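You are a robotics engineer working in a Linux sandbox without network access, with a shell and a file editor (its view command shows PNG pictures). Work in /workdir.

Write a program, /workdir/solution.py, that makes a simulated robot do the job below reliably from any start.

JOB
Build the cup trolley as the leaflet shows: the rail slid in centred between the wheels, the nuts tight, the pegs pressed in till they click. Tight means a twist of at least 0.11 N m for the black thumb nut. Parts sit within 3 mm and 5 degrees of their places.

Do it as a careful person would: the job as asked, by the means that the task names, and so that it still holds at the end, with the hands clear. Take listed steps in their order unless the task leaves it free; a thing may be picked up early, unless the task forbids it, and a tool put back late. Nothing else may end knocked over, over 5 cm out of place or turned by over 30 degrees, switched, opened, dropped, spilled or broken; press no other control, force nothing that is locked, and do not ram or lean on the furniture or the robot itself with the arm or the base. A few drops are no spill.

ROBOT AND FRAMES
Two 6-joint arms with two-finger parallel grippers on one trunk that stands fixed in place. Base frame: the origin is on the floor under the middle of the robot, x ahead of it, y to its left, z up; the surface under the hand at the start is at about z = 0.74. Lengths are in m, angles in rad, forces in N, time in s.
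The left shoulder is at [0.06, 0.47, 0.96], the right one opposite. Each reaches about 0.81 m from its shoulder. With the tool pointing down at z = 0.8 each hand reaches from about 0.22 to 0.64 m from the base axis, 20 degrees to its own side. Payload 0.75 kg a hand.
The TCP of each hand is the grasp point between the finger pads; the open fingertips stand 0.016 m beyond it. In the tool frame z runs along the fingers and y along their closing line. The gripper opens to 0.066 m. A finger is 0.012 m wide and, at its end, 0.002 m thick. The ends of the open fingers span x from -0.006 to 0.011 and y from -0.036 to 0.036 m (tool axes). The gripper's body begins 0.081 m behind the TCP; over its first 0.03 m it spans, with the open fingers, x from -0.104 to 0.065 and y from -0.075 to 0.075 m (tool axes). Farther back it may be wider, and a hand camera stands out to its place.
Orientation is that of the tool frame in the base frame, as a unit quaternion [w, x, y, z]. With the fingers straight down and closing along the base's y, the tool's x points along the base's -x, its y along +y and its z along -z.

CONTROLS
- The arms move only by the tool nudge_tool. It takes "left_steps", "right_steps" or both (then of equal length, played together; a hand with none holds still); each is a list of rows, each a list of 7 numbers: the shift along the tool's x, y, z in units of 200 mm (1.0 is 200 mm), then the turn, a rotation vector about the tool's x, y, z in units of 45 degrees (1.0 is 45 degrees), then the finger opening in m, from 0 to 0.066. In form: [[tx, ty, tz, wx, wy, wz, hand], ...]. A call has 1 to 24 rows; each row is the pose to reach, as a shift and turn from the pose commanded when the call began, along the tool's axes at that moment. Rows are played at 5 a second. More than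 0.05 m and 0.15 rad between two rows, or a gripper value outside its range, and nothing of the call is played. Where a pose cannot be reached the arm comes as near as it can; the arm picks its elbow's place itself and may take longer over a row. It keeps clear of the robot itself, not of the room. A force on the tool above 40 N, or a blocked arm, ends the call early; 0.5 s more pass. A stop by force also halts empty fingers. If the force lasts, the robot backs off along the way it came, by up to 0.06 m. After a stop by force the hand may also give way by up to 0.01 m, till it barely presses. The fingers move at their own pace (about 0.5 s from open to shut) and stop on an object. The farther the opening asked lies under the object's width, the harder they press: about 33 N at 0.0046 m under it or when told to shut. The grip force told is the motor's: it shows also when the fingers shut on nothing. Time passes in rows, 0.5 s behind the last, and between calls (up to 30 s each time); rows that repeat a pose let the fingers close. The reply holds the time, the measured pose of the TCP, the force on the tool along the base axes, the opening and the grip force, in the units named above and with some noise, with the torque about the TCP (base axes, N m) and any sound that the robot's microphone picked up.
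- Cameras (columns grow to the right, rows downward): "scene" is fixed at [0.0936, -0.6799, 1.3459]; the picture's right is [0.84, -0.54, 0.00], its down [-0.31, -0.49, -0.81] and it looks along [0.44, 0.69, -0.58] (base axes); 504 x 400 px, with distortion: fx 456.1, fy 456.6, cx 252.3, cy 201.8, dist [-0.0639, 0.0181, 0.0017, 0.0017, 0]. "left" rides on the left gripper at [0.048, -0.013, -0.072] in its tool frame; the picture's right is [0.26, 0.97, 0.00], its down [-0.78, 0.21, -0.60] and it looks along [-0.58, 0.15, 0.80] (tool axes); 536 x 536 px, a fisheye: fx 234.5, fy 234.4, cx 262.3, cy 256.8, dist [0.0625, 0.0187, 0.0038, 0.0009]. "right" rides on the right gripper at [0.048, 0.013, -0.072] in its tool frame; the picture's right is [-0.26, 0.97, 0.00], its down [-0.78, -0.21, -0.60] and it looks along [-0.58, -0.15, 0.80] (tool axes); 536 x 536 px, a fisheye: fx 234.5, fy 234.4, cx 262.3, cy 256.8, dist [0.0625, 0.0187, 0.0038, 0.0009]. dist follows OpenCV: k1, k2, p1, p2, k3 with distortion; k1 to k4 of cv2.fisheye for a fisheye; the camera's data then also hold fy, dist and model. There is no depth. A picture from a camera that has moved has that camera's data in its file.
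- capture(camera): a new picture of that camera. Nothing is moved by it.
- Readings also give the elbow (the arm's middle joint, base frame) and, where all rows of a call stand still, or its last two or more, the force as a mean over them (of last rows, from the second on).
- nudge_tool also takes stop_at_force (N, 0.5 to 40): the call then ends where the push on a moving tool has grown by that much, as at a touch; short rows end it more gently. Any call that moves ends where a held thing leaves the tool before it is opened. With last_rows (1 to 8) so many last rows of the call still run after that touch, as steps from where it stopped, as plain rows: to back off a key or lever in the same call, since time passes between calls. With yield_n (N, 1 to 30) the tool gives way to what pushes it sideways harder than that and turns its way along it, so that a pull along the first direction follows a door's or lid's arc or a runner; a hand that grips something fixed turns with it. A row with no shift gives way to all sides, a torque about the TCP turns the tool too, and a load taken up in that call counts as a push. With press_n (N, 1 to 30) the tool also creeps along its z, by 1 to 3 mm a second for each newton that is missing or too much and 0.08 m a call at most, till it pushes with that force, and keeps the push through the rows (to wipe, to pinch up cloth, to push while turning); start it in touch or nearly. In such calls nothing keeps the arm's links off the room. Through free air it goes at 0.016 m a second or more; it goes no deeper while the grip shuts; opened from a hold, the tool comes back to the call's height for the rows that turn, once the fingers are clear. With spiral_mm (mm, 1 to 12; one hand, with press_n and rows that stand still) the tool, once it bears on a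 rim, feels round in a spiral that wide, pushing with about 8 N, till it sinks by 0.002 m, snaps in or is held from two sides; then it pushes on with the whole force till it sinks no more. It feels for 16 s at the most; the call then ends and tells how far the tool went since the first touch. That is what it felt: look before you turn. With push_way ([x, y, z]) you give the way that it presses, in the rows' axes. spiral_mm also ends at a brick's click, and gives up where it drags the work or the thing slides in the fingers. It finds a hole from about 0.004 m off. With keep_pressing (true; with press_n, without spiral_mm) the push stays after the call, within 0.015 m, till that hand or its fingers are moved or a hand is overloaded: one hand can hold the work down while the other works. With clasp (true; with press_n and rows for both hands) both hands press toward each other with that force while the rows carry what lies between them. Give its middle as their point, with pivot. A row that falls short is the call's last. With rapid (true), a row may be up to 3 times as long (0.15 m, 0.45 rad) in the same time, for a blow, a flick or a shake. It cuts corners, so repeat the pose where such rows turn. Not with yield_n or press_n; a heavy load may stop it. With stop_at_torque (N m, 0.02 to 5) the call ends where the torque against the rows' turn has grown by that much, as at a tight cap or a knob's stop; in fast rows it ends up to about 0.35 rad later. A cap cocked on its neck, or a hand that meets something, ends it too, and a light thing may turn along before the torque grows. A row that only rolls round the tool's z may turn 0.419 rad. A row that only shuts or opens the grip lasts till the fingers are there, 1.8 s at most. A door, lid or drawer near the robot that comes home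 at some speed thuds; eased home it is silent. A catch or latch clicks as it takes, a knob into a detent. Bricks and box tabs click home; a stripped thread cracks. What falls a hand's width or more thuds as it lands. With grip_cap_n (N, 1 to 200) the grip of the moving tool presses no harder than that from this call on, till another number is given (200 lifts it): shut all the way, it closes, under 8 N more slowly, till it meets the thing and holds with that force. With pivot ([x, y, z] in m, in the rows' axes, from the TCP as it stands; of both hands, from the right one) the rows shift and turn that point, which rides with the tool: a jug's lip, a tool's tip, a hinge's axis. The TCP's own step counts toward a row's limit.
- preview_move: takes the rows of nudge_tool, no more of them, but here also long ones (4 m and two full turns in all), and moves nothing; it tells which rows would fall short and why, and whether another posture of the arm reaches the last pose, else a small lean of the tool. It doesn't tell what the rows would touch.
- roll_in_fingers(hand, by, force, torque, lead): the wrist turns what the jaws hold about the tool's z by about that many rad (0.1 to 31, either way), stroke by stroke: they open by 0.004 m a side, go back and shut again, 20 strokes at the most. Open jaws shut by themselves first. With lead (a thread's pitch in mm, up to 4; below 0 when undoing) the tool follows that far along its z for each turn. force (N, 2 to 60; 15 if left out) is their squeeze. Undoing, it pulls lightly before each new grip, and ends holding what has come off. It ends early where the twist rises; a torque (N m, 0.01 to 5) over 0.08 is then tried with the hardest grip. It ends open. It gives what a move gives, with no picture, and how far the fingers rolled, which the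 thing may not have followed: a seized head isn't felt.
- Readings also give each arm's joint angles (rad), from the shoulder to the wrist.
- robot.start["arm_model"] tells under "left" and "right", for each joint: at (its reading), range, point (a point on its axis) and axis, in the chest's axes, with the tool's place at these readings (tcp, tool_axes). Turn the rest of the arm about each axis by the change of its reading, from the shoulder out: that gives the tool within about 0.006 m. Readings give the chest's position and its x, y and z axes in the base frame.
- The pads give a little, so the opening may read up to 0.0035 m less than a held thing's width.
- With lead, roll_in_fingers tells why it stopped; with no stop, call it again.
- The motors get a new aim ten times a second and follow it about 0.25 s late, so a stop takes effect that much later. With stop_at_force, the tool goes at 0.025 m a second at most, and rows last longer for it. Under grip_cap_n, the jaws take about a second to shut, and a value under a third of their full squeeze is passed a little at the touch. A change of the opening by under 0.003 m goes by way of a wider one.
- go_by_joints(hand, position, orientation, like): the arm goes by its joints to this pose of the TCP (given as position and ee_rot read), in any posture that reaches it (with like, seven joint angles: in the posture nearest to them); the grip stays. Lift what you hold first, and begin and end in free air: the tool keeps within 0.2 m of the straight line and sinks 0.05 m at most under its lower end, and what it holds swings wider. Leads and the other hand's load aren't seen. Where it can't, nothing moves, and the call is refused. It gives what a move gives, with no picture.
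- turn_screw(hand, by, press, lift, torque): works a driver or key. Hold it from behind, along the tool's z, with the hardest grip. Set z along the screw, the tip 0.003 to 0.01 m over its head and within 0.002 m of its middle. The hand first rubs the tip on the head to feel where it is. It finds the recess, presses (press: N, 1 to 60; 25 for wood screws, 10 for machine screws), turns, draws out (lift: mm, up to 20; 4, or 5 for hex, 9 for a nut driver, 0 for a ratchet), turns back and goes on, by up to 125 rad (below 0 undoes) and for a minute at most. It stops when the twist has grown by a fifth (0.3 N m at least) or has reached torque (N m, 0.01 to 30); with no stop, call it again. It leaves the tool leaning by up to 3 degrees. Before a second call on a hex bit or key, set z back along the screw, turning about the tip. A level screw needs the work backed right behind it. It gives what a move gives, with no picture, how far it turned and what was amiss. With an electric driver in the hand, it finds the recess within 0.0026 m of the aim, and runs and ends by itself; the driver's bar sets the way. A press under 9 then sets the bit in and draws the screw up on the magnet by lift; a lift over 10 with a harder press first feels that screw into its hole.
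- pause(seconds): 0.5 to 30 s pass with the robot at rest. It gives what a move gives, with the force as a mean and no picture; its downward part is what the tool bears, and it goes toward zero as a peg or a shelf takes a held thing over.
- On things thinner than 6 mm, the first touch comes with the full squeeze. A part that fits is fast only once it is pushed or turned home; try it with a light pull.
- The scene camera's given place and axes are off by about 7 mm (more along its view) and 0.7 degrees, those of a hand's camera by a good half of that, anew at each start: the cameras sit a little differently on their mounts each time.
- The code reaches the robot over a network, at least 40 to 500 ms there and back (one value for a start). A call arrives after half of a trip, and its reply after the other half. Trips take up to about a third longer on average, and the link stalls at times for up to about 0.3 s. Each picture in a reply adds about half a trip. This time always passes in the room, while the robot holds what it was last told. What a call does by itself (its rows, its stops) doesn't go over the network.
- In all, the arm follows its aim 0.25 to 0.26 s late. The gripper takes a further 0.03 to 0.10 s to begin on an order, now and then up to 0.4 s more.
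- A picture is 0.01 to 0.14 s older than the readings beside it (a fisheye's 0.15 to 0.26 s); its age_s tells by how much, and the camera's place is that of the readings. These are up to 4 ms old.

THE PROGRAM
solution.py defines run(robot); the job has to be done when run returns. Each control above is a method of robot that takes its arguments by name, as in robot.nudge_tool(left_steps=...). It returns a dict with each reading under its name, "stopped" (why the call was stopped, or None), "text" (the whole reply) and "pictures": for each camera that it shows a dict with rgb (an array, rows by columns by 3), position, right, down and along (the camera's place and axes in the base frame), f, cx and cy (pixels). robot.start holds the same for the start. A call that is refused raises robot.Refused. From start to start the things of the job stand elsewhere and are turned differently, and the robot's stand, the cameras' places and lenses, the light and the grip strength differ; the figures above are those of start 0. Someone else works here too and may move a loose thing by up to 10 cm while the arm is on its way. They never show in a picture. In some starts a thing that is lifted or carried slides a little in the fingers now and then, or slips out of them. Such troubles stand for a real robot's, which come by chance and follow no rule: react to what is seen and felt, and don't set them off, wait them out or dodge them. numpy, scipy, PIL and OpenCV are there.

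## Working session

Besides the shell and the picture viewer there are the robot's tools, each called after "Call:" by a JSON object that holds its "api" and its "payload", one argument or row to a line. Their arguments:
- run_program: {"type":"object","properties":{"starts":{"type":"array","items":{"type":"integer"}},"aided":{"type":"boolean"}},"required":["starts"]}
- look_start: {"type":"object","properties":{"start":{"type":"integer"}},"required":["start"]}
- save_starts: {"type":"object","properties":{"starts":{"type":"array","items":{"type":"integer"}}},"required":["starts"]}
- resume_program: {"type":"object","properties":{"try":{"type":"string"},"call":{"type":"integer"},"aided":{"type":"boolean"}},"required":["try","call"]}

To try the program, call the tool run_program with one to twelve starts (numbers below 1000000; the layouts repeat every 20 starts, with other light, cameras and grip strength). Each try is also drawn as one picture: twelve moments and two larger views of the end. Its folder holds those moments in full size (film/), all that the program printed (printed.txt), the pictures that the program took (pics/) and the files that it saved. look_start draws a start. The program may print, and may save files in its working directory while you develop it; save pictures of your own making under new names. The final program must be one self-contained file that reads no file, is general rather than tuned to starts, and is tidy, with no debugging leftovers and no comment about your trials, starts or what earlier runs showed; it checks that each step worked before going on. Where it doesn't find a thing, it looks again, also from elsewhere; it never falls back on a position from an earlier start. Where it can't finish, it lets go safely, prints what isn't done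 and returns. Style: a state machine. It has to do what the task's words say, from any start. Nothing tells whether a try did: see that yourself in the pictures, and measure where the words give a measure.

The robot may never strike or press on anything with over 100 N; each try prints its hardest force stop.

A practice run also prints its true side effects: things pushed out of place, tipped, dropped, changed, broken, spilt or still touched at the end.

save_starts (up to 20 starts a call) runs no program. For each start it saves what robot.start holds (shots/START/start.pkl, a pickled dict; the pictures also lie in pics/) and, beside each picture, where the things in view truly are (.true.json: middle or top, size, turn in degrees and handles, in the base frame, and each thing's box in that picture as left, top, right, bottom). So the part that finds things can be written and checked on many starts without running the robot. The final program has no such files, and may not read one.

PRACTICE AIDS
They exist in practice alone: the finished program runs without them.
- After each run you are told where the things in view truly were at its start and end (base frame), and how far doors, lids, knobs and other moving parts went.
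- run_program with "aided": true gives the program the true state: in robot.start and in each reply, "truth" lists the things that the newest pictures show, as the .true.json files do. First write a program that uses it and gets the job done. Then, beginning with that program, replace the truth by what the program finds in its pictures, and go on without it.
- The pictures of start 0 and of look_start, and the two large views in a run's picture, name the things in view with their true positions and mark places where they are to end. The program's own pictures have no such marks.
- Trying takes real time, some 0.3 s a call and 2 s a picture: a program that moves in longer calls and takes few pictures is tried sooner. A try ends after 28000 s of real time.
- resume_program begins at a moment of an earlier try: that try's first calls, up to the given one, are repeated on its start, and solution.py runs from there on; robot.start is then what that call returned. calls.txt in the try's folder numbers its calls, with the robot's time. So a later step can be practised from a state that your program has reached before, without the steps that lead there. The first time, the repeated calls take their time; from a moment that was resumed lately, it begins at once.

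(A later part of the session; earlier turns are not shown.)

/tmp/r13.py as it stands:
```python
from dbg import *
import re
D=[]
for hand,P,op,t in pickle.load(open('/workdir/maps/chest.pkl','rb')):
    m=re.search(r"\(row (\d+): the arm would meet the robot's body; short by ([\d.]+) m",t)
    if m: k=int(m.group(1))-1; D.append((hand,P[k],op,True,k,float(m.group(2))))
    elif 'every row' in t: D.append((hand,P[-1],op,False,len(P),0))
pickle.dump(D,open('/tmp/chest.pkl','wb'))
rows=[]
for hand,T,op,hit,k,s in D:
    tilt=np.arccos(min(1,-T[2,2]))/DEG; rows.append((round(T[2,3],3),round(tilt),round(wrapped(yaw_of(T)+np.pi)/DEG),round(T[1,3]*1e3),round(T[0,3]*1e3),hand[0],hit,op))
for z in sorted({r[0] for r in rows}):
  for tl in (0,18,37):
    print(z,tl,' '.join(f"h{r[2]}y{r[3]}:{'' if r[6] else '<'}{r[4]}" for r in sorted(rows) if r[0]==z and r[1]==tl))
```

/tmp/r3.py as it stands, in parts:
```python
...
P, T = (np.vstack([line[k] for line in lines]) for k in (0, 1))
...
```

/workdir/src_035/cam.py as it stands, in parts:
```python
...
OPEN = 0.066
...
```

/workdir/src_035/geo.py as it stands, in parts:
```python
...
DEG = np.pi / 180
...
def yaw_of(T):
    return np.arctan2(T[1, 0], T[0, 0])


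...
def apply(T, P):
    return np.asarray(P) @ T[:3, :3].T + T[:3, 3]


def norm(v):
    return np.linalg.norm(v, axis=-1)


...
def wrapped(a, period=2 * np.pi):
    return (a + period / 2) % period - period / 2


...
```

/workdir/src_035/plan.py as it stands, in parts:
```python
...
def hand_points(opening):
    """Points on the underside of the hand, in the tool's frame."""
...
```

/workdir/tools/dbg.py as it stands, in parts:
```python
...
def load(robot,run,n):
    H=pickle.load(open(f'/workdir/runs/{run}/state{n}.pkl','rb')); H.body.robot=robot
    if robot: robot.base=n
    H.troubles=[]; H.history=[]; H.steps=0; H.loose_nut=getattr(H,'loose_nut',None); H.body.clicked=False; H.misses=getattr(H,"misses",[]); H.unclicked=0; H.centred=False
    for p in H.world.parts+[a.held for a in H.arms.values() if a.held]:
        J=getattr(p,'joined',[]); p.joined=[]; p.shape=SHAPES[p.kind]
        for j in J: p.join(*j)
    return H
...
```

```bash
cd /workdir && export PYTHONPATH=$PYTHONPATH:/workdir/tools OMP_NUM_THREADS=1 OPENBLAS_NUM_THREADS=1 && python3 /tmp/r13.py; ls runs | tail -15
```

```text
0.752 0 h-179y143:197 h-178y-32:197 h-170y-161:205 h-165y341:213 h-158y-69:221 h-149y262:229 h-148y284:229 h-137y351:237 h-132y-20:237 h-114y366:245 h-108y297:245 h-102y213:245 h-95y-339:245 h-88y318:245 h-84y-47:245 h-81y-274:245 h-76y27:245 h-69y336:245 h-63y-50:245 h-55y222:237 h-47y-221:237 h-40y335:229 h-24y-376:<237 h-24y26:237 h-23y26:237 h-2y373:237 h2y91:237 h6y218:237 h15y150:229 h18y27:237 h23y9:229 h23y319:229 h28y159:221 h64y-1:245 h70y-90:245 h74y-52:245 h106y-353:245 h167y52:213 h179y254:197
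0.752 18 h-103y-57:245 h-98y273:245 h-94y-39:245 h-82y65:253 h-69y-4:253 h-52y-123:253 h-42y-112:253 h-30y-77:253 h-27y219:253 h-27y222:253 h-16y107:261 h-11y143:261 h-6y-84:261 h10y156:253 h112y67:237
0.752 37 h-123y51:221 h-67y-124:269 h7y-66:277 h41y-16:277 h65y197:261 h82y1:253 h103y137:237 h106y57:237 h126y-14:213
0.77 0 h-137y190:229 h-104y93:237 h-103y359:237 h-83y51:237 h-77y60:237 h-32y-208:229 h-31y209:229 h-19y-370:<237 h-10y-40:213 h8y88:205 h15y-32:213 h23y246:221 h69y67:237 h74y-147:237 h106y48:237 h107y-35:237 h113y-198:237 h139y-367:<237
0.77 18 h-118y63:229 h-4y-186:261 h1y-182:261 h23y304:245 h47y86:253
0.77 37 h-91y-91:245 h-47y-79:269 h-14y72:269
0.79 0 h-164y261:213 h-139y27:229 h-93y336:229 h-84y147:229 h-61y-318:237 h-20y39:213 h-16y18:213 h1y162:197 h26y-194:221 h29y-352:221 h40y355:229 h50y-238:237 h58y109:237 h60y370:237 h85y253:229 h103y95:229
0.79 18 h-88y101:229 h-68y-116:245 h87y-25:237
0.79 37 h-77y60:245 h-69y-116:245 h-19y-19:269 h-2y-143:269 h49y-35:253 h82y-8:237 h92y-51:229 h116y-189:<229
0.82 0 h-156y169:205 h-150y239:205 h-137y315:213 h-88y168:221 h-86y136:221 h-69y-81:221 h-63y205:221 h-55y11:221 h-40y40:213 h-36y-96:213 h-10y-90:197 h-1y362:<221 h23y47:205 h51y384:<237 h63y-18:221 h69y376:<229 h89y-74:221 h90y-321:221 h147y-393:<237 h148y-362:<221 h154y-155:205 h175y201:189 h176y195:189
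0.82 18 h-89y-17:221 h-55y7:229 h-42y20:221 h-37y34:221 h32y-176:213 h59y-36:229 h101y-128:221
0.82 37 h-141y-129:205 h-110y5:213 h-107y103:213 h-80y120:229 h-26y93:229 h-25y-149:229 h-7y-207:213 h110y62:213
0.86 0 h-178y86:<141 h-167y-155:<141 h-167y-29:<141 h-160y306:<141 h-119y111:<141 h-112y264:<141 h-90y250:<141 h-63y380:<213 h-51y159:<141 h-27y167:<141 h-16y-118:<141 h-15y-296:<141 h1y331:<165 h4y-391:<221 h14y100:<141 h19y-130:<141 h39y-196:<141 h41y-241:<141 h41y-175:<141 h47y-251:<141 h57y16:<141 h60y307:<141 h144y-360:<197 h158y-374:<205 h159y14:<141 h164y-363:<197 h171y-281:<141
0.86 18 h-114y201:<141 h-95y293:<197 h-57y-79:<141 h47y95:<141 h100y-358:<229
0.86 37 h-136y-30:<141 h-103y-192:<141 h-102y190:<141 h-93y-72:<141 h-92y82:<141 h-32y20:<141 h-12y156:<141
0.9 0 h-129y40:<141 h-126y122:<141 h-98y309:<141 h-93y-60:<141 h-85y70:<141 h-72y351:<141 h-49y310:<141 h-44y100:<141 h-32y220:<141 h-20y150:<141 h-11y272:<141 h-1y-98:<141 h1y-71:<141 h4y45:<141 h7y-40:<141 h8y-341:<141 h14y-110:<141 h18y108:<141 h20y120:<141 h24y227:<141 h49y-62:<141 h52y310:<141 h53y252:<141 h68y63:<197 h75y-154:<141 h82y400:<189 h105y48:<141 h126y-219:<141 h145y-2:<141 h150y-271:<141 h169y-120:<141 h170y-239:<141 h170y122:<141
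0.9 18 h-74y188:<141 h-68y328:<213 h-48y-49:<141 h1y174:<141 h7y344:<197 h12y-130:<141 h48y17:<141 h110y112:<141
0.9 37 h-101y351:<213 h-92y163:<141 h-64y190:<141 h-18y-9:<141 h-15y55:<141 h1y0:<141 h58y-233:<237 h103y102:<141 h107y54:<141 h135y37:<141
0.95 0 h-163y1:<141 h-145y389:<141 h-142y368:<141 h-130y113:<141 h-114y293:<141 h-96y366:<141 h-89y182:<141 h-29y110:<141 h-10y160:<141 h17y128:<141 h24y357:<141 h38y-4:<141 h54y-32:<141 h57y46:<141 h57y307:<141 h59y224:<141 h70y-46:<141 h79y-203:<141 h110y393:<197
0.95 18 h-130y83:<141 h-128y-59:<141 h-92y22:<141 h-83y264:<141 h-41y269:<141 h-38y-35:<141 h-26y225:<141 h-7y-30:<141 h2y297:<141 h50y-229:<141 h120y104:<141
0.95 37 h-45y214:<141 h-7y8:<141 h37y-174:<141 h81y80:<141 h114y147:<141
034_start137
034_start138
034_start139
035_start140
035_start141
035_start142
035_start144
035_start145
035_start147
035_start149
035_start150
035_start152
035_start156
036_start145
037_start145
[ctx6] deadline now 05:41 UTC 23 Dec
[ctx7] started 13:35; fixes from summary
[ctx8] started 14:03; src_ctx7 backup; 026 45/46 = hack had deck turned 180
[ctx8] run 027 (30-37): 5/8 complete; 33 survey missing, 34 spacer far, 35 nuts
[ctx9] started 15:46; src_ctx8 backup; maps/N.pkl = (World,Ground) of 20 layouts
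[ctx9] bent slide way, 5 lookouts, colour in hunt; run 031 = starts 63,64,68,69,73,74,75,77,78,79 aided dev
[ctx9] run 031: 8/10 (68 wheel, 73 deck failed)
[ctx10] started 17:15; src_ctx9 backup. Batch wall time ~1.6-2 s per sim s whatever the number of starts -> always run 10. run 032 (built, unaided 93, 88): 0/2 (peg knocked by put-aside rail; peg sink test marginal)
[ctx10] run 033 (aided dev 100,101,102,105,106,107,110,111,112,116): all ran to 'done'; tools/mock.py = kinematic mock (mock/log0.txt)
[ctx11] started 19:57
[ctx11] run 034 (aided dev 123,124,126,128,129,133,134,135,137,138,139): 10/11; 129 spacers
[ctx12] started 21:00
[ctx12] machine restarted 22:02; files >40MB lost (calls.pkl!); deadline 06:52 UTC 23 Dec
[ctx12] run 035 BUILT unaided 140,141,142,144,145,147,149,150,152,156: 10/10 printed built, no side effects (141 wheel slipped out, recovered; 145 missed spacer once) -> good/solution_035.py, src_035
```

```bash
cd /workdir && cat src/geo.py src/survey.py
```

```text
import gc
from collections import namedtuple
from contextlib import suppress
from functools import partial

import cv2
import numpy as np
from scipy.linalg import block_diag
from scipy.spatial import cKDTree
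from scipy.spatial.transform import Rotation

MM = 1e-3
DEG = np.pi / 180
UP = np.array([0.0, 0.0, 1.0])
TABLE = 0.74


# ---------------------------------------------------------------- geometry

def spin(v):
    return cv2.Rodrigues(np.asarray(v, float))[0]


def turn_of(R):
    return Rotation.from_matrix(R).as_rotvec()


def rot_z(a):
    c, s = np.cos(a), np.sin(a)
    return np.array([[c, -s, 0], [s, c, 0], [0, 0, 1]])


def rot_y(a):
    c, s = np.cos(a), np.sin(a)
    return np.array([[c, 0, s], [0, 1, 0], [-s, 0, c]])


def frame(p=(0, 0, 0), R=None):
    T = np.eye(4)
    T[:3, 3] = p
    if R is not None:
        T[:3, :3] = R
    return T


def moved(x):
    """The motion by a shift and a rotation vector."""
    return frame(x[:3], spin(x[3:]))


def nudged(T, x):
    """A pose shifted, and turned about its own origin, in its parent's axes."""
    return frame(T[:3, 3] + x[:3], spin(x[3:]) @ T[:3, :3])


def gap(A, B):
    """The shift and turn that take pose A to pose B, in their parent's axes."""
    return np.r_[B[:3, 3] - A[:3, 3], turn_of(B[:3, :3] @ A[:3, :3].T)]


def raised(T, dz):
    return frame(T[:3, 3] + dz * UP, T[:3, :3])


def on_table(x, y, yaw=0.0):
    return frame((x, y, TABLE), rot_z(yaw))


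def yaw_of(T):
    return np.arctan2(T[1, 0], T[0, 0])


def inv(T):
    return frame(-T[:3, :3].T @ T[:3, 3], T[:3, :3].T)


def apply(T, P):
    return np.asarray(P) @ T[:3, :3].T + T[:3, 3]


def norm(v):
    return np.linalg.norm(v, axis=-1)


def unit(v):
    return v / np.maximum(norm(v), 1e-12)[..., None]


def wrapped(a, period=2 * np.pi):
    return (a + period / 2) % period - period / 2


def ramp(x, a, b):
    return np.clip((x - a) / (b - a), 0, 1)


def segment(p, q, n):
    """Points along a straight edge, and its direction at each."""
    s = (np.arange(n)[:, None] + 0.5) / max(n, 1)
    return p + s * (q - p), np.tile(unit(q - p), (n, 1))


def between(p, d, low, high):
    """Where lines p + t d enter and leave a range."""
    d = np.where(np.abs(d) < 1e-9, 1e-9, d)
    a, b = (low - p) / d, (high - p) / d
    return np.minimum(a, b), np.maximum(a, b)


# ---------------------------------------------------------------- solids

SKIN = 0.2 * MM


class Round:
    """A turned solid: (radius, height) pairs from the bottom up, and circles drawn on it, in mm."""

    def __init__(self, profile, rims=()):
        self.profile = np.array(profile, float).reshape(-1, 2) * MM
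        self.rims = np.array(rims, float).reshape(-1, 2) * MM

    @staticmethod
    def ring(r, z, step):
        a = np.linspace(0, 2 * np.pi, max(12, int(2 * np.pi * r / step)), endpoint=False)
        out = np.c_[np.cos(a), np.sin(a), 0 * a]
        return r * out + z * UP, np.c_[-out[:, 1], out[:, 0], 0 * a], out

    def edges(self, eye, step):
        found = [self.ring(r, z, step)[:2] for r, z in self.rims]
        if not len(self.profile):
            return found
        chain = np.r_[[[0, self.profile[0, 1]]], self.profile, [[0, self.profile[-1, 1]]]]
        way = unit(np.diff(chain, axis=0))
        for k, (r, z) in enumerate(self.profile):
            P, T, out = self.ring(r, z, step)
            front = [np.sum((w[1] * out - w[0] * UP) * (eye - P), 1) > 0 for w in way[k:k + 2]]
            found.append((P[front[0] != front[1]], T[front[0] != front[1]]))
        for (r0, z0), (r1, z1) in zip(self.profile, self.profile[1:]):
            c = (r0 + (r1 - r0) * (eye[2] - z0) / max(z1 - z0, 1e-9)) / max(norm(eye[:2]), 1e-9)
            n = int(np.hypot(r1 - r0, z1 - z0) / step)
            if abs(c) < 1 and n:
                for a in np.arctan2(eye[1], eye[0]) + np.array([1, -1]) * np.arccos(c):
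                    out = np.array([np.cos(a), np.sin(a), 0])
                    found.append(segment(r0 * out + z0 * UP, r1 * out + z1 * UP, n))
        return found

    def hides(self, P, D, skin):
        hit = np.zeros(len(P), bool)
        nearest = -np.sum(P[:, :2] * D[:, :2], 1) / np.maximum(np.sum(D[:, :2] ** 2, 1), 1e-12)
        for (r0, z0), (r1, z1) in zip(self.profile, self.profile[1:]):
            if z1 - z0 < 2 * SKIN:
                continue
            t0, t1 = between(P[:, 2], D[:, 2], z0 + SKIN, z1 - SKIN)
            t0, t1 = np.maximum(t0, 0), np.minimum(t1, 1)
            for t in (t0, t1, np.clip(nearest, t0, np.maximum(t0, t1))):
                r = r0 + (r1 - r0) * ramp(P[:, 2] + t * D[:, 2], z0, z1)
                hit |= (t0 < t1) & (norm(P[:, :2] + t[:, None] * D[:, :2]) < r - skin)
        return hit

    def distance(self, P):
        """How far points lie beside or above the solid."""
        near = np.full(P.shape[:-1], np.inf)
        for (r0, z0), (r1, z1) in zip(self.profile, self.profile[1:]):
            near = np.minimum(near, np.maximum(norm(P[..., :2]) - max(r0, r1), P[..., 2] - z1))
        return near


class Slab:
    """A plate with rounded corners, in mm."""

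    def __init__(self, length, width, corner, bottom, top):
        self.half = np.array([length, width]) * MM / 2
        self.corner, self.z = corner * MM, (bottom * MM, top * MM)

    def edges(self, eye, step):
        inner = self.half - self.corner
        P, out = [], []
        for k, (sx, sy) in enumerate(((1, 1), (-1, 1), (-1, -1), (1, -1))):
            n = int(self.corner * np.pi / 2 / step)
            a = (k + (np.arange(n) + 0.5) / max(n, 1)) * np.pi / 2
            arc = np.c_[np.cos(a), np.sin(a)]
            side = np.array([-np.sin(k * np.pi / 2), np.cos(k * np.pi / 2)])
            p, q = inner * (sx, sy), inner * ((-sx, sy) if k % 2 == 0 else (sx, -sy))
            line = segment(p, q, int(norm(q - p) / step))[0]
            P += [p + self.corner * arc, line + self.corner * side]
            out += [arc, np.tile(side, (len(line), 1))]
        P, out = np.vstack(P), np.vstack(out)
        front = np.sum(out * (eye[:2] - P), 1) > 0
        T = np.c_[-out[:, 1], out[:, 0], 0 * front]
        found = []
        for z, face in ((self.z[0], eye[2] < self.z[0]), (self.z[1], eye[2] > self.z[1])):
            keep = front != face
            found.append((np.c_[P[keep], np.full(keep.sum(), z)], T[keep]))
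        return found

    def hides(self, P, D, skin):
        hit = np.zeros(len(P), bool)
        for cut in ((self.corner * 0.6, 0), (0, self.corner * 0.6)):
            high = np.r_[self.half - cut - skin, self.z[1] - SKIN]
            low = np.r_[cut - self.half + skin, self.z[0] + SKIN]
            t0, t1 = between(P, D, low, high)
            hit |= np.maximum(t0.max(1), 0) < np.minimum(t1.min(1), 1)
        return hit

    def distance(self, P):
        """How far points lie beside or above the solid."""
        beside = np.abs(P[..., :2]) - self.half
        return np.maximum(norm(np.maximum(beside, 0)) + np.minimum(beside.max(-1), 0), P[..., 2] - self.z[1])


class Shape:
    """Solids, each at its own place."""

    def __init__(self, *solids):
        self.solids = [s if isinstance(s, tuple) else (s, np.eye(4)) for s in solids]

    def joined(self, other, place):
        return Shape(*self.solids, *[(s, place @ T) for s, T in other.solids])

    def hides(self, P, eye, skin=SKIN):
        hit = np.zeros(len(P), bool)
        for solid, T in self.solids:
            hit |= solid.hides(apply(inv(T), P), (eye - P) @ T[:3, :3], skin)
        return hit

    def distance(self, P):
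        return np.min([solid.distance(apply(inv(T), P)) for solid, T in self.solids], 0)

    def contour(self, eye, step):
        """The edges that an eye sees, as points and tangents."""
        found = [(apply(T, P), D @ T[:3, :3].T) for solid, T in self.solids
                 for P, D in solid.edges(apply(inv(T), eye), step)]
        P, D = (np.vstack([edge[k] for edge in found]) for k in (0, 1))
        keep = ~self.hides(P, eye)
        return P[keep], D[keep]
from world import *


# ---------------------------------------------------------------- the first look round

SURE, LIKELY = 0.8, 0.62


def pair_up(world, marks, search, gate):
    """Gives each mark the part that it shows, after the common shift that explains most marks."""
    places = [mark.pose()[:2, 3] for mark in marks]
    offers = [(k, part, part.xy - places[k]) for k, mark in enumerate(marks) for part in world.of_kind(mark.kind)
              if norm(part.xy - places[k]) < search + 3 * gate]
    best, chosen = -1, {}
    for anchor, _, shift in [o for o in offers if norm(o[2]) < search] + [(None, None, np.zeros(2))]:
        pairs, worth = {}, -(norm(shift) / max(search, MM)) ** 2 / 2
        for k, part, d in sorted(offers, key=lambda o: norm(o[2] - shift)):
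            slack = gate * (2.5 if LOOKS[part.kind][2] else 1)
            slack += 0 if anchor is None else 0.08 * norm(places[k] - places[anchor])
            if norm(d - shift) < slack and k not in pairs and part not in pairs.values():
                pairs[k] = part
                worth += marks[k].score ** 3 * (1 - (norm(d - shift) / slack) ** 2 / 2)
        if worth > best:
            best, chosen = worth, pairs
    for k, mark in enumerate(marks):
        mark.part = chosen.get(k)


def map_marks(world, views, search):
    """Puts on the map whatever the views' colours show, one view after the other."""
    def fit(reaches):
        world.solve(views, [mark for view in views for mark in view.marks if mark.part], reaches)

    def adopt(view):
        for mark in view.marks:
            if mark.part is None and mark.score > SURE:
                mark.part = world.add(Part(mark.kind, mark.pose()), 3 * LOOSE)

    for view in views:
        for mark in view.marks:
            mark.part = None
    for view in views:
        pair_up(world, [mark for mark in view.marks if mark.score > SURE - 0.1], search, 0.009)
        fit((20, 10, 5))
        pair_up(world, view.marks, 0, 0.009)
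        adopt(view)
        fit((5, 3))
    for _ in range(2):
        for part in world.parts[::-1]:
            twins = [other for other in world.of_kind(part.kind) if other is not part]
            if any(norm(other.xy - part.xy) < 0.8 * MM * LOOKS[part.kind][0][1] for other in twins):
                world.remove(part)
        for view in views:
            pair_up(world, view.marks, 0, 0.009)
        fit((4, 3, 2))


def tape_line(views):
    """The yellow tape that marks off the other kit, as y at x = 0.45 and its slope."""
    xy = bench_grid((0.25, 0.2), (0.68, 0.6))
    seen, tape = np.zeros((2,) + xy.shape[:2])
    for view in views:
        px = view.pixels(at_height(xy, 0))
        seen += view.shows(px)
        tape += view.shows(px) * classes(view.sample(view.colours, px))["tape"]
    tape = cv2.blur(tape / np.maximum(seen, 1), (5, 1))
    lines = []
    for slope in np.arange(-0.3, 0.31, 0.02):
        steps = np.round(slope * (xy[:, 0, 0] - 0.45) / CELL).astype(int)
        along = np.mean([np.roll(row, -step) for row, step in zip(tape, steps)], 0)
        lines.append((along.max(), xy[0, along.argmax(), 1], slope))
    strength, y, slope = max(lines)
    return (y, slope) if strength > 0.25 else (BENCH[1, 1], 0.0)


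class Ground:
    """Where the table was seen bare, and how high what stands elsewhere may be."""

    def __init__(self, views):
        self.xy = bench_grid()
        votes = np.zeros(self.xy.shape[:2])
        for view in views:
            px = view.pixels(at_height(self.xy, 0))
            look = classes(view.sample(view.colours, px))
            near = norm(at_height(self.xy, 0) - view.pose[:3, 3]) < 0.55
            votes = np.maximum(votes, view.shows(px) * near * np.maximum(look["table"], look["tape"]))
        self.bare = cv2.medianBlur((votes > 0.6).astype(np.uint8), 3)
        self.tape = tape_line(views)

    def cells(self, image, xy):
        at = np.clip(np.round((xy - BENCH[0]) / CELL).astype(int), 0, np.array(image.shape) - 1)
        return image[at[..., 0], at[..., 1]]

    def bare_round(self, part):
        """The share of bare table round a part."""
        P = at_height(bench_grid(part.xy - 0.13, part.xy + 0.13, 3 * MM), 0)
        return self.cells(self.bare, P[np.abs(part.distance(P) - 10 * MM) < 4 * MM][:, :2]).mean()

    def raise_walls(self, parts):
        """What is neither bare table nor a part, far back or beyond the tape, is taken to stand tall."""
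        covered = np.min([part.distance(at_height(self.xy, 0)) for part in parts], 0) < 8 * MM
        self.table = cv2.morphologyEx(self.bare | covered, cv2.MORPH_CLOSE, np.ones((7, 7), np.uint8))
        self.inside = CELL * cv2.distanceTransform(np.uint8(self.table * (self.ours(self.xy) > 0)), cv2.DIST_L2, 5)
        before = self.table[np.abs(self.xy[:, 0, 0] - 0.42) < 0.14].mean(0) > 0.6
        back = (self.table == 0) & (self.xy[..., 0] > 0.56) & (self.ours(self.xy) > -0.1) & (before | (self.xy[..., 1] > 0))
        run = np.zeros(back.shape, np.float32)
        for k in range(1, len(run)):
            run[k] = back[k] * (run[k - 1] + CELL)
        walls = np.maximum(np.minimum(2.5 * run, 0.22), 0.07 * (self.table == 0) * (self.ours(self.xy) < 0))
        self.walls = cv2.dilate(walls.astype(np.float32), np.ones((3, 11), np.uint8))

    def distance(self, P):
        """How far points lie over the leaflet and the other kit."""
        walls = self.cells(self.walls, P[..., :2])
        return np.where(walls > 0, P[..., 2] - TABLE - walls, np.inf)

    def ours(self, xy):
        """How far points lie on this side of the tape."""
        return self.tape[0] + self.tape[1] * (xy[..., 0] - 0.45) - xy[..., 1]


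def worth(part, views, outlines, known, misses):
    """How sure it is that a part is what it seems: by colour, or by its outline if it was known; less where a close look missed it."""
    scores = sorted(mark.score for view in views for mark in view.marks if mark.part is part)[::-1] + [0, 0]
    support = sorted(outline.support() for outline in outlines if outline.part is part)[::-1] + [0, 0]
    by_colour = (0.7 * scores[0] + 0.3 * scores[1]) * (0.5 + 0.3 * support[0] + 0.2 * support[1])
    missed = sum(miss.kind == part.kind and norm(miss.xy - part.xy) < 0.015 for miss in misses)
    return max(by_colour, 0.75 * support[1] * (part in known)) * 0.8 ** missed


def sift(world, worths, wanted, trolley):
    """Keeps the surest parts of each kind, and none that lies within a larger one."""
    kept = []
    for kind in ("plate", "deck", "rail", "holder", "pad", "wheel", "nut", "spacer"):
        for part in sorted(world.of_kind(kind), key=worths.get, reverse=True):
            part.worth = worths[part]  # dev
            if part in trolley or (worths[part] > 0.5 and sum(other.kind == kind for other in kept) < wanted[kind]
                                   and all(other.distance(part.pose[:3, 3]) > 4 * MM for other in kept)):
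                kept.append(part)
            else:
                world.remove(part)


def find_pegs(world, views, count):
    """Puts on the map the pegs that stand in the holder."""
    pegs = [Part("peg", holder.pose @ frame((x, 0, 0))) for holder in world.of_kind("holder") for x in PEG_ROW]
    support = {peg: max(outline.support() * ramp(len(outline.P), 10, 35) for outline in (Outline(view, peg, pegs) for view in views))
               for peg in pegs}
    for peg in sorted(pegs, key=support.get, reverse=True)[:count]:
        print(f"   peg {support[peg]:.2f}")  # dev
        if support[peg] > 0.4:
            world.add(peg, (2 * MM, 2 * MM, 0.1))


def survey(world, views, wanted, trolley, misses):
    """Finds the loose parts, the trolley if it is begun, and the arms' errors in views from above; gives the ground."""
    for part in world.of_kind("peg"):
        world.remove(part)
    known = world.parts[:]
    for part in known:
        world.add(part, (5 * MM, 5 * MM, 5 * DEG))
    for view in views:
        view.marks = [mark for mark in view.marks if not any(part.covers(mark, view) for part in trolley)]
    map_marks(world, views, 0.01 if known else 0.07)
    ground = Ground(views)
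    for part in world.parts[:]:
        if part not in known and (ground.ours(part.xy) < -0.13 or ground.bare_round(part) < 0.6):
            world.remove(part)
    for reaches in ((5, 4, 3), (3, 2, 2), (2, 2)):
        outlines = [outline for view in views for outline in world.outlines(view)]
        marks = [mark for view in views for mark in view.marks if mark.part in world.parts]
        world.solve(views, outlines + marks, reaches)
        if reaches[0] == 3:
            worths = {part: worth(part, views, outlines, known, misses) for part in world.parts}
            sift(world, {part: worths[part] * (0.8 if ground.ours(part.xy) < -15 * MM else 1) for part in worths}, wanted, trolley)
    world.commit()
    ground.raise_walls(world.parts)
    find_pegs(world, views, wanted["peg"])
    return ground


def likeness(view, part):
    """Whether a view shows a part's own colour within its outline, from 0 to 1."""
    P = Outline(view, part).P
    if len(P) < 8:
        return 0.0
    middle = (0, 0, P[:, 2].mean())
    look = classes(view.sample(view.colours, view.pixels(apply(part.pose, middle + 0.82 * (P - middle)))))
    own = {"nut": "dark", "pad": "wood", "deck": "blue", "peg": "yellow"}.get(part.kind)
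    return ramp(np.mean(look[own] if own else look["grey"] * (1 - 0.8 * look["dark"])), 0.1, 0.4)


def hunt(views, part, others):
    """Finds where a part that fell has come to rest, by edges that the other parts don't explain; gives the support."""
    for view in views:
        view.colours = colours(view)
        view.strike_out(np.vstack([view.pixels(apply(other.pose, Outline(view, other, others, 1).P)) for other in others]))
    far, turn = (0.096, 0) if part.kind in ROUND else (0.024, 10 * DEG)
    leans = [(0, 0)] if part.kind in ROUND else [(0, 0), (0, 0.1), (0, -0.1)] + [(0.2, 0), (-0.2, 0)] * (part.kind == "deck")
    offers, fits, R = [], [], rot_z(yaw_of(part.pose))
    for xy in bench_grid(part.xy - far, part.xy + far + MM, 0.024).reshape(-1, 2):
        near = min(other.distance(at_height(xy, 0)) for other in others) < part.radius
        for height in np.arange(0, 0.051, 0.0125)[:5 if near else 1]:
            for lean in leans[:None if height else 1]:
                part.pose = frame(at_height(xy, height), R @ spin((*lean, 0)))
                for outline in [Outline(view, part) for view in views[:2]]:
                    if len(outline.P) > 15:
                        score, pose = outline.search(12 * MM, turn)
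                        offers.append((score * (0.5 + likeness(outline.view, Part(part.kind, pose))), pose))
    for _, pose in sorted(offers, key=lambda offer: -offer[0])[:25]:
        part.pose = pose
        fit_alone(views, part, others, pose, np.repeat((6 * MM, 10 * DEG), 3), (9, 7, 5, 4, 3, 3, 2, 2))
        fits.append((np.mean([Outline(view, part).support() * likeness(view, part) for view in views]) * part.pose[2, 2], part.pose))
    support, part.pose = max(fits, key=lambda fit: fit[0], default=(0, part.pose))
    return support
```

```bash
cd /workdir && export PYTHONPATH=$PYTHONPATH:/workdir/tools OMP_NUM_THREADS=1 OPENBLAS_NUM_THREADS=1 && cat > /tmp/r14.py <<'EOF'
from dbg import *
from scipy.optimize import least_squares
D=pickle.load(open('/tmp/chest.pkl','rb'))
print(len(D), sorted({round(d[2],3) for d in D}))
def dist(P,X0,Z0,r):
    d=np.stack([P[...,0]-X0+r,P[...,2]-Z0+r],-1)
    return norm(np.maximum(d,0))+np.minimum(d.max(-1),0)-r
def pts(op,p):
    cx,cz,by,bx,bz,fy=p
    f=[(x,s*(op/2+y),z) for s in(1,-1) for x,y,z in((-.005,.003,.016),(.011,.003,.016),(-.021,fy,-.04),(.025,fy,-.04))]
    return np.array(f+[(cx,s*0.02,cz) for s in(1,-1)]+[(t*bx,s*by,bz) for s in(1,-1) for t in(1,-1)])
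def res(v):
    out=[]
    for hand,T,op,hit,k,s in D:
        if hit and k==0: continue
        d=dist(apply(T,pts(op,v[3:]))+(0.004*hit,0,0),*v[:3]).min()
        out.append(d if hit else min(d,0))
    return np.array(out)*1e3
r=least_squares(res,[0.18,0.85,0.01,0.065,-0.066,0.06,0.015,-0.081,0.025],x_scale=0.01,loss='soft_l1',f_scale=4)
print(np.round(r.x*1e3,1)); e=res(r.x); print(e.std(),np.percentile(e,[0,5,25,50,75,95,100]))
# with the planner's own points
for X0,Z0 in ((0.18,0.83),(0.185,0.82),(0.19,0.82),(0.19,0.81),(0.195,0.81),(0.2,0.81),(0.2,0.82)):
    e=np.array([(dist(apply(T,hand_points(op))+(0.004*hit,0,0),X0,Z0,0).min()*1e3,hit) for hand,T,op,hit,k,s in D])
    print(X0,Z0,np.round(np.percentile(e[e[:,1]>0,0],[0,5,25,50,75,95,100])),np.round(np.percentile(e[e[:,1]==0,0],[0,5,25])))
EOF
python3 /tmp/r14.py
```

```text
399 [0.02, 0.03, 0.066]
[186.2 843.8 -53.7  49.7 -86.9  66.   -8.2 -92.5  27.7]
4.916842988164422 [-13.8  -7.5  -1.5   0.    0.7  11.1  16.2]
0.18 0.83 [-32. -21.  -6.   0.   6.  17.  21.] [-11.  11.  14.]
0.185 0.82 [-31. -14.  -5.   0.   9.  15.  18.] [-2. 21. 24.]
0.19 0.82 [-36. -18.  -9.  -4.   4.  13.  15.] [-2. 21. 24.]
0.19 0.81 [-32. -14.  -5.   0.   9.  16.  22.] [-1. 30. 34.]
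0.195 0.81 [-32. -15.  -8.  -3.   6.  13.  17.] [-6. 27. 34.]
0.2 0.81 [-32. -18. -12.  -6.   1.   8.  14.] [-10.  23.  34.]
0.2 0.82 [-42. -24. -15. -10.  -2.   4.  12.] [-11.  18.  24.]
```

```bash
cd /workdir && export PYTHONPATH=$PYTHONPATH:/workdir/tools OMP_NUM_THREADS=1 OPENBLAS_NUM_THREADS=1 && cat > /tmp/r14.py <<'EOF'
from dbg import *
D=pickle.load(open('/tmp/chest.pkl','rb'))
def dist(P,X0,Z0):
    return np.maximum(P[...,0]-X0,P[...,2]-Z0)
H=hand_points(OPEN)
print(len(H))
for name,S in (("all",H),("nobody",H[H[:,2]>-0.07])):
  for X0,Z0 in ((0.18,0.83),(0.185,0.82),(0.185,0.825),(0.19,0.82),(0.19,0.825),(0.19,0.83),(0.19,0.81),(0.195,0.82)):
    e=np.array([(dist(apply(T,S)+(0.004*hit,0,0),X0,Z0).min()*1e3,hit) for hand,T,op,hit,k,s in D if k>0])
    print(name,X0,Z0,np.round(np.percentile(e[e[:,1]>0,0],[0,5,25,50,75,95,100])),np.round(np.percentile(e[e[:,1]==0,0],[0,5,25])))
S=H[H[:,2]>-0.07]
for hand,T,op,hit,k,s in D:
    d=dist(apply(T,S)+(0.004*hit,0,0),0.19,0.825).min()*1e3
    if hit and abs(d)>8: print(round(d),hand,np.round(T[:3,3]*1e3),round(np.arccos(min(1,-T[2,2]))/DEG),round(wrapped(yaw_of(T)+np.pi)/DEG),op,k)
EOF
python3 /tmp/r14.py
```

```text
335
all 0.18 0.83 [-32. -21.  -6.  -3.   0.   3.   4.] [-11.  11.  14.]
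all 0.185 0.82 [-29. -14.  -6.  -3.  -0.   4.   6.] [-2. 20. 24.]
all 0.185 0.825 [-29. -16.  -8.  -5.  -2.   1.   5.] [-7. 16. 19.]
all 0.19 0.82 [-34. -17. -10.  -7.  -4.   0.   6.] [-7. 18. 24.]
all 0.19 0.825 [-34. -19. -11.  -8.  -5.  -1.   1.] [-7. 15. 19.]
all 0.19 0.83 [-34. -21. -13. -10.  -7.  -4.  -0.] [-12.  11.  14.]
all 0.19 0.81 [-32. -14.  -7.  -4.  -1.   5.  14.] [-5. 22. 34.]
all 0.195 0.82 [-39. -22. -14. -10.  -8.  -2.   4.] [-10.  16.  24.]
nobody 0.18 0.83 [-15.  -7.  -3.   0.   1.  11.  17.] [-11.  11.  14.]
nobody 0.185 0.82 [-14. -10.  -5.  -2.   0.   6.  12.] [-2. 20. 24.]
nobody 0.185 0.825 [-14. -11.  -7.  -4.  -1.   6.  12.] [-7. 16. 19.]
nobody 0.19 0.82 [-17. -14. -10.  -6.  -3.   2.   7.] [-7. 18. 24.]
nobody 0.19 0.825 [-19. -15. -10.  -7.  -5.   1.   7.] [-7. 15. 19.]
nobody 0.19 0.83 [-19. -16. -12.  -9.  -6.   1.   7.] [-12.  11.  14.]
nobody 0.19 0.81 [-15. -12.  -7.  -4.  -1.   6.  14.] [-5. 22. 34.]
nobody 0.195 0.82 [-22. -18. -13. -10.  -7.  -2.   4.] [-10.  16.  24.]
-8 left [189.  38. 820.] 10 1 0.066 17
-10 left [221.  51. 752.] 37 -123 0.02 13
-9 left [261.  57. 770.] 25 -36 0.066 8
-13 left [197. 254. 752.] 0 179 0.03 14
-10 left [221. 246. 770.] 0 23 0.02 13
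-11 left [229. 147. 790.] 0 -84 0.03 12
-9 left [261. 143. 752.] 18 -11 0.066 8
-12 left [213.  52. 752.] 0 167 0.066 14
-12 left [245. 304. 770.] 18 23 0.03 10
-10 left [ 253. -112.  752.] 18 -42 0.066 9
-15 left [221. 159. 752.] 0 28 0.02 13
-11 left [213. 103. 820.] 37 -107 0.02 14
-9 left [229. 262. 752.] 0 -149 0.066 12
-14 left [261. 236. 770.] 25 17 0.02 8
-10 left [229. 336. 790.] 0 -93 0.066 12
-10 left [229.  63. 770.] 18 -118 0.02 12
-14 left [229. 335. 752.] 0 -40 0.03 12
-11 left [213.   5. 820.] 37 -110 0.02 14
-17 left [253. 156. 752.] 18 10 0.03 9
-10 left [237. 359. 770.] 0 -103 0.066 11
-10 left [229. -36. 770.] 25 -115 0.066 12
-16 left [245. 158. 752.] 10 -35 0.03 10
-12 left [237. -58. 770.] 10 -43 0.066 11
-15 left [253. -77. 752.] 18 -30 0.02 9
-13 left [213. -97. 752.] 25 -138 0.03 8
-10 left [237.  93. 770.] 0 -104 0.02 11
-8 left [229. 209. 770.] 0 -31 0.066 12
-13 left [229. 101. 790.] 18 -88 0.02 12
-16 left [253. 219. 752.] 18 -27 0.02 9
-14 left [ 205. -129.  820.] 37 -141 0.066 4
-9 left [229. 211. 790.] 25 -101 0.02 12
-14 left [205.  88. 770.] 0 8 0.066 15
-10 left [229. 284. 752.] 0 -148 0.03 12
-11 left [237.  60. 770.] 0 -77 0.066 11
-10 left [229. 253. 790.] 0 85 0.03 12
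-9 left [245.  60. 790.] 37 -77 0.066 10
-8 left [221. -17. 820.] 18 -89 0.066 13
-12 left [237.  67. 770.] 0 69 0.02 11
-11 left [269.  72. 770.] 37 -14 0.03 7
-10 left [237.  51. 770.] 0 -83 0.066 11
-8 left [237. 309. 790.] 10 -79 0.066 11
-12 left [229. 190. 770.] 0 -137 0.02 12
-10 left [229. 322. 790.] 10 -96 0.02 12
-11 left [269. -19. 790.] 37 -19 0.03 7
-10 left [237.  66. 770.] 10 -85 0.03 11
-16 left [253. 222. 752.] 18 -27 0.03 2
-13 left [237. 222. 752.] 0 -55 0.02 11
-10 left [237. -20. 752.] 0 -132 0.066 11
-10 left [213. 149. 820.] 25 -118 0.02 14
-13 left [197. 143. 752.] 0 -179 0.02 16
-11 left [ 245. -116.  790.] 37 -69 0.02 10
-12 left [245. 153. 752.] 10 -43 0.03 10
-15 left [213. -23. 752.] 25 -136 0.02 14
-19 left [245. 315. 752.] 10 12 0.03 10
-10 left [261. 107. 752.] 18 -16 0.03 8
-13 left [213. 341. 752.] 0 -165 0.066 14
-10 left [ 253. -117.  770.] 25 -46 0.02 9
-10 left [245. 139. 752.] 10 -45 0.03 10
-12 right [213. -32. 770.] 0 15 0.066 14
-11 right [ 237. -198.  770.] 0 113 0.02 11
-9 right [229. -15. 752.] 10 134 0.066 12
-9 right [ 229. -208.  770.] 0 -32 0.066 12
-10 right [ 221. -162.  770.] 25 128 0.02 13
-8 right [261. -84. 752.] 18 -6 0.02 8
-10 right [213. -41. 820.] 25 127 0.066 14
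-12 right [ 237. -147.  770.] 0 74 0.02 11
-16 right [213. -58. 752.] 25 135 0.066 14
-13 right [221.  87. 770.] 25 122 0.02 13
-11 right [ 237. -221.  752.] 0 -47 0.03 11
-9 right [ 229. -209.  790.] 25 98 0.066 12
-9 right [ 269. -143.  790.] 37 -2 0.03 7
-14 right [ 205. -161.  752.] 0 -170 0.02 14
-10 right [ 229. -250.  770.] 25 108 0.066 12
-11 right [ 261. -155.  752.] 25 -1 0.066 8
-11 right [237. -35. 770.] 0 107 0.066 11
-14 right [229. -51. 790.] 37 92 0.03 12
-8 right [229.  81. 752.] 10 136 0.066 9
-11 right [213.  37. 790.] 25 136 0.02 14
-11 right [237.  48. 770.] 0 106 0.03 11
-19 right [245.  68. 752.] 10 17 0.066 10
-11 right [213.  62. 820.] 37 110 0.03 14
-11 right [229.  95. 790.] 0 103 0.066 0
-16 right [213. -14. 752.] 37 126 0.03 14
-11 right [213. 132. 820.] 25 113 0.02 10
-10 right [253. -35. 790.] 37 49 0.02 4
-10 right [261.  28. 770.] 25 32 0.066 8
-10 right [229.   6. 790.] 10 108 0.02 12
-10 right [ 245. -105.  752.] 10 49 0.02 10
-15 right [197. -32. 752.] 0 -178 0.02 16
-12 right [237.  -8. 790.] 37 82 0.066 11
-11 right [221. -69. 752.] 0 -158 0.03 6
-9 right [ 237. -108.  790.] 10 62 0.066 11
```

```bash
cd /workdir && grep -H -i -E "slipped|isn't properly|thud|left the tool|missed the" runs/*/log.txt runs/*/printed.txt 2>/dev/null | sort -u | cut -c1-200 | head -70; cat tools/slips.py | head -40; cat tools/dropper.py; cat tools/runner.py
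```

```text
runs/015_start11/printed.txt:spacers: the spacer isn't properly in the fingers
runs/020_start9/printed.txt:STOPPED 124 stopped in row 4 (left hand): the held thing left the tool; the commanded pose is now the measured one
runs/024_start22/log.txt:   nut 0.85 [-0.1 -0.1  1.4] [-1.6  0.3 -2.7] STOPPED 735 stopped in row 5 (left hand): the held thing left the tool; the commanded pose is now the measured one
runs/024_start24/log.txt:spacers: the spacer isn't properly in the fingers
runs/024_start25/log.txt:STOPPED 392 stopped in row 13 (left hand): the held thing left the tool; the commanded pose is now the measured one
runs/030_start57/log.txt:nuts: the fingers missed the nut
runs/030_start60/log.txt:   heard: thud
runs/030_start62/log.txt:   heard: thud
runs/031_start63/log.txt:STOPPED 276 stopped in row 7 (left hand): the held thing left the tool; the commanded pose is now the measured one
runs/031_start63/log.txt:deck: the deck slipped out of the fingers
runs/032_start93/printed.txt:spacers: the fingers missed the spacer
runs/033_start110/log.txt:STOPPED 162 stopped in row 8 (right hand): the held thing left the tool; the commanded pose is now the measured one
runs/033_start110/log.txt:wheels: the wheel slipped out of the fingers
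runs/034_start123/log.txt:STOPPED 252 stopped in row 20 (left hand): the held thing left the tool; the commanded pose is now the measured one
runs/034_start123/log.txt:STOPPED 286 stopped in row 9 (right hand): the held thing left the tool; the commanded pose is now the measured one
runs/034_start123/log.txt:deck: the deck slipped out of the fingers
runs/034_start124/log.txt:STOPPED 133 stopped in row 11 (right hand): the held thing left the tool; the commanded pose is now the measured one
runs/034_start124/log.txt:wheels: the wheel slipped out of the fingers
runs/034_start129/log.txt:spacers: the fingers missed the spacer
runs/035_start141/printed.txt:wheels: the wheel slipped out of the fingers
runs/035_start145/printed.txt:spacers: the fingers missed the spacer
import sys; sys.path.insert(0,'/workdir/tools')
from tru1 import *
# first look after a carry: how far the part lies from where it was pinched
for run in sys.argv[1:]:
    out=[]; prev=None
    for L in light(run):
        if L['held'] and prev is not None and (not prev['held']):
            k,T=L['held']; cand=[p for kk,p,j in prev['parts'] if kk==k]
            if not cand: prev=L; continue
            P=min(cand,key=lambda p:norm(p[:3,3]-prev['tool'][:3,3]))
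            g0=inv(prev['tool'])@P; g1=inv(L['tool'])@T; d=gap(g0,g1); t=true_of(L,k,apply(T,(0,0,MID[k]*MM)))
            out.append(f"{k[:2]}({d[0]/MM:.1f},{d[2]/MM:.1f},t{t['tilt'] if t else -1})")
        prev=L
    print(run[-2:],' '.join(out))
import sys; sys.path.insert(0,'/workdir/tools')
from dbg import *
import hands, job
def rig(H,kinds,seed,p=1.0):
    rng=np.random.default_rng(seed); done={}
    def due(arm):
        k=arm.held and arm.held.kind
        return k in kinds and H.state.startswith(k) and done.get((k,len(H.plate.has(k))),0)<1
    def drop(arm):
        k=arm.held.kind; done[(k,len(H.plate.has(k)))]=1
        print('DROP',k,apply(inv(H.plate.pose),(arm.tool@arm.grasp)[:3,3])/MM); H.body.grip(arm,arm.width+0.008,3); H.body.grip(arm,0,2); H.history=[]
        raise Trouble('dropped')
    tr0=Hands.travel
    def travel(self,arm,T,opening=None):
        if not due(arm): return tr0(self,arm,T,opening)
        f0=Body.follow
        def follow(b,a,way,**kw):
            Body.follow=f0; d=np.array([norm(W[:2,3]-way[-1][:2,3]) for W in way]); want=rng.choice([0,0,0.015,0.03,0.06])
            if want: k=int(np.argmax(d<want)); W=way[k]; way=way[:k]+[nudged(W,np.r_[rng.normal(0,0.004,2),0,0,0,0])]
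            f0(b,a,way)
            if not want and a.held.kind!='deck': H.align(a,lambda:T)
            drop(a)
        Body.follow=follow
        try: tr0(self,arm,T,opening)
        finally: Body.follow=f0
    Hands.travel=travel
    h0=job.hunt
    def hunt(views,part,others):
        pickle.dump(([(v.rgb.astype(np.uint8),v.pose,v.clear,v.focal,v.centre,v.dist) for v in views],part.kind,part.pose,[(o.kind,o.pose,o.joined) for o in others],H.body.robot.truth),open(f'hunt{H.body.robot.n}.pkl','wb'))
        s=h0(views,part,others); t=[t for t in H.body.robot.truth if NAME.get(t['name'])==part.kind]
        print('   truth',[(apply(inv(H.plate.pose),t['centre'])/MM).round().tolist()+[t['tilt']] for t in t if norm(np.array(t['centre'][:2])-H.plate.xy)<0.2])
        cv2.imwrite(f'h_{H.body.robot.n}.png',np.hstack([crop(v,v.pixels(part.pose[:3,3]),110,1.8,[Outline(v,part).project()[0]],gamma=0.75) for v in views])); return s
    job.hunt=hunt
def run(robot):
    robot=Tap(robot); H=Job(robot); s=int(os.getcwd().split('start')[-1])
    play(H,'spacers',20,5)
    if s%2==0: rig(H,('spacer','wheel','rail'),s); play(H,'deck',70,5)
    else:
        rig(H,('deck','nut','pad'),s); H.state='deck'
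        t0=Job.tighten
        def tighten(self):
            if not self.loose_nut: return 'nuts'
            arm=self.loose_nut[0]; self.body.grip(arm,0.029); self.body.lift(arm,0.04); self.loose_nut=None; self.troubles=[]; return 'nuts'
        Job.tighten=tighten; Job.centre_rail=lambda self:'pad' if len(self.plate.has('nut'))==4 else 'deck'
        sv=Job.survey
        def survey(self):
            r=sv(self); return 'deck' if r=='set_plate' else r
        Job.survey=survey
        play(H,'pegs',70,5)
import sys; sys.path.insert(0,'/workdir/tools')
from dbg import *
def run(robot):
    robot=Tap(robot); H=Job(robot); play(H,'done',90,5)
```

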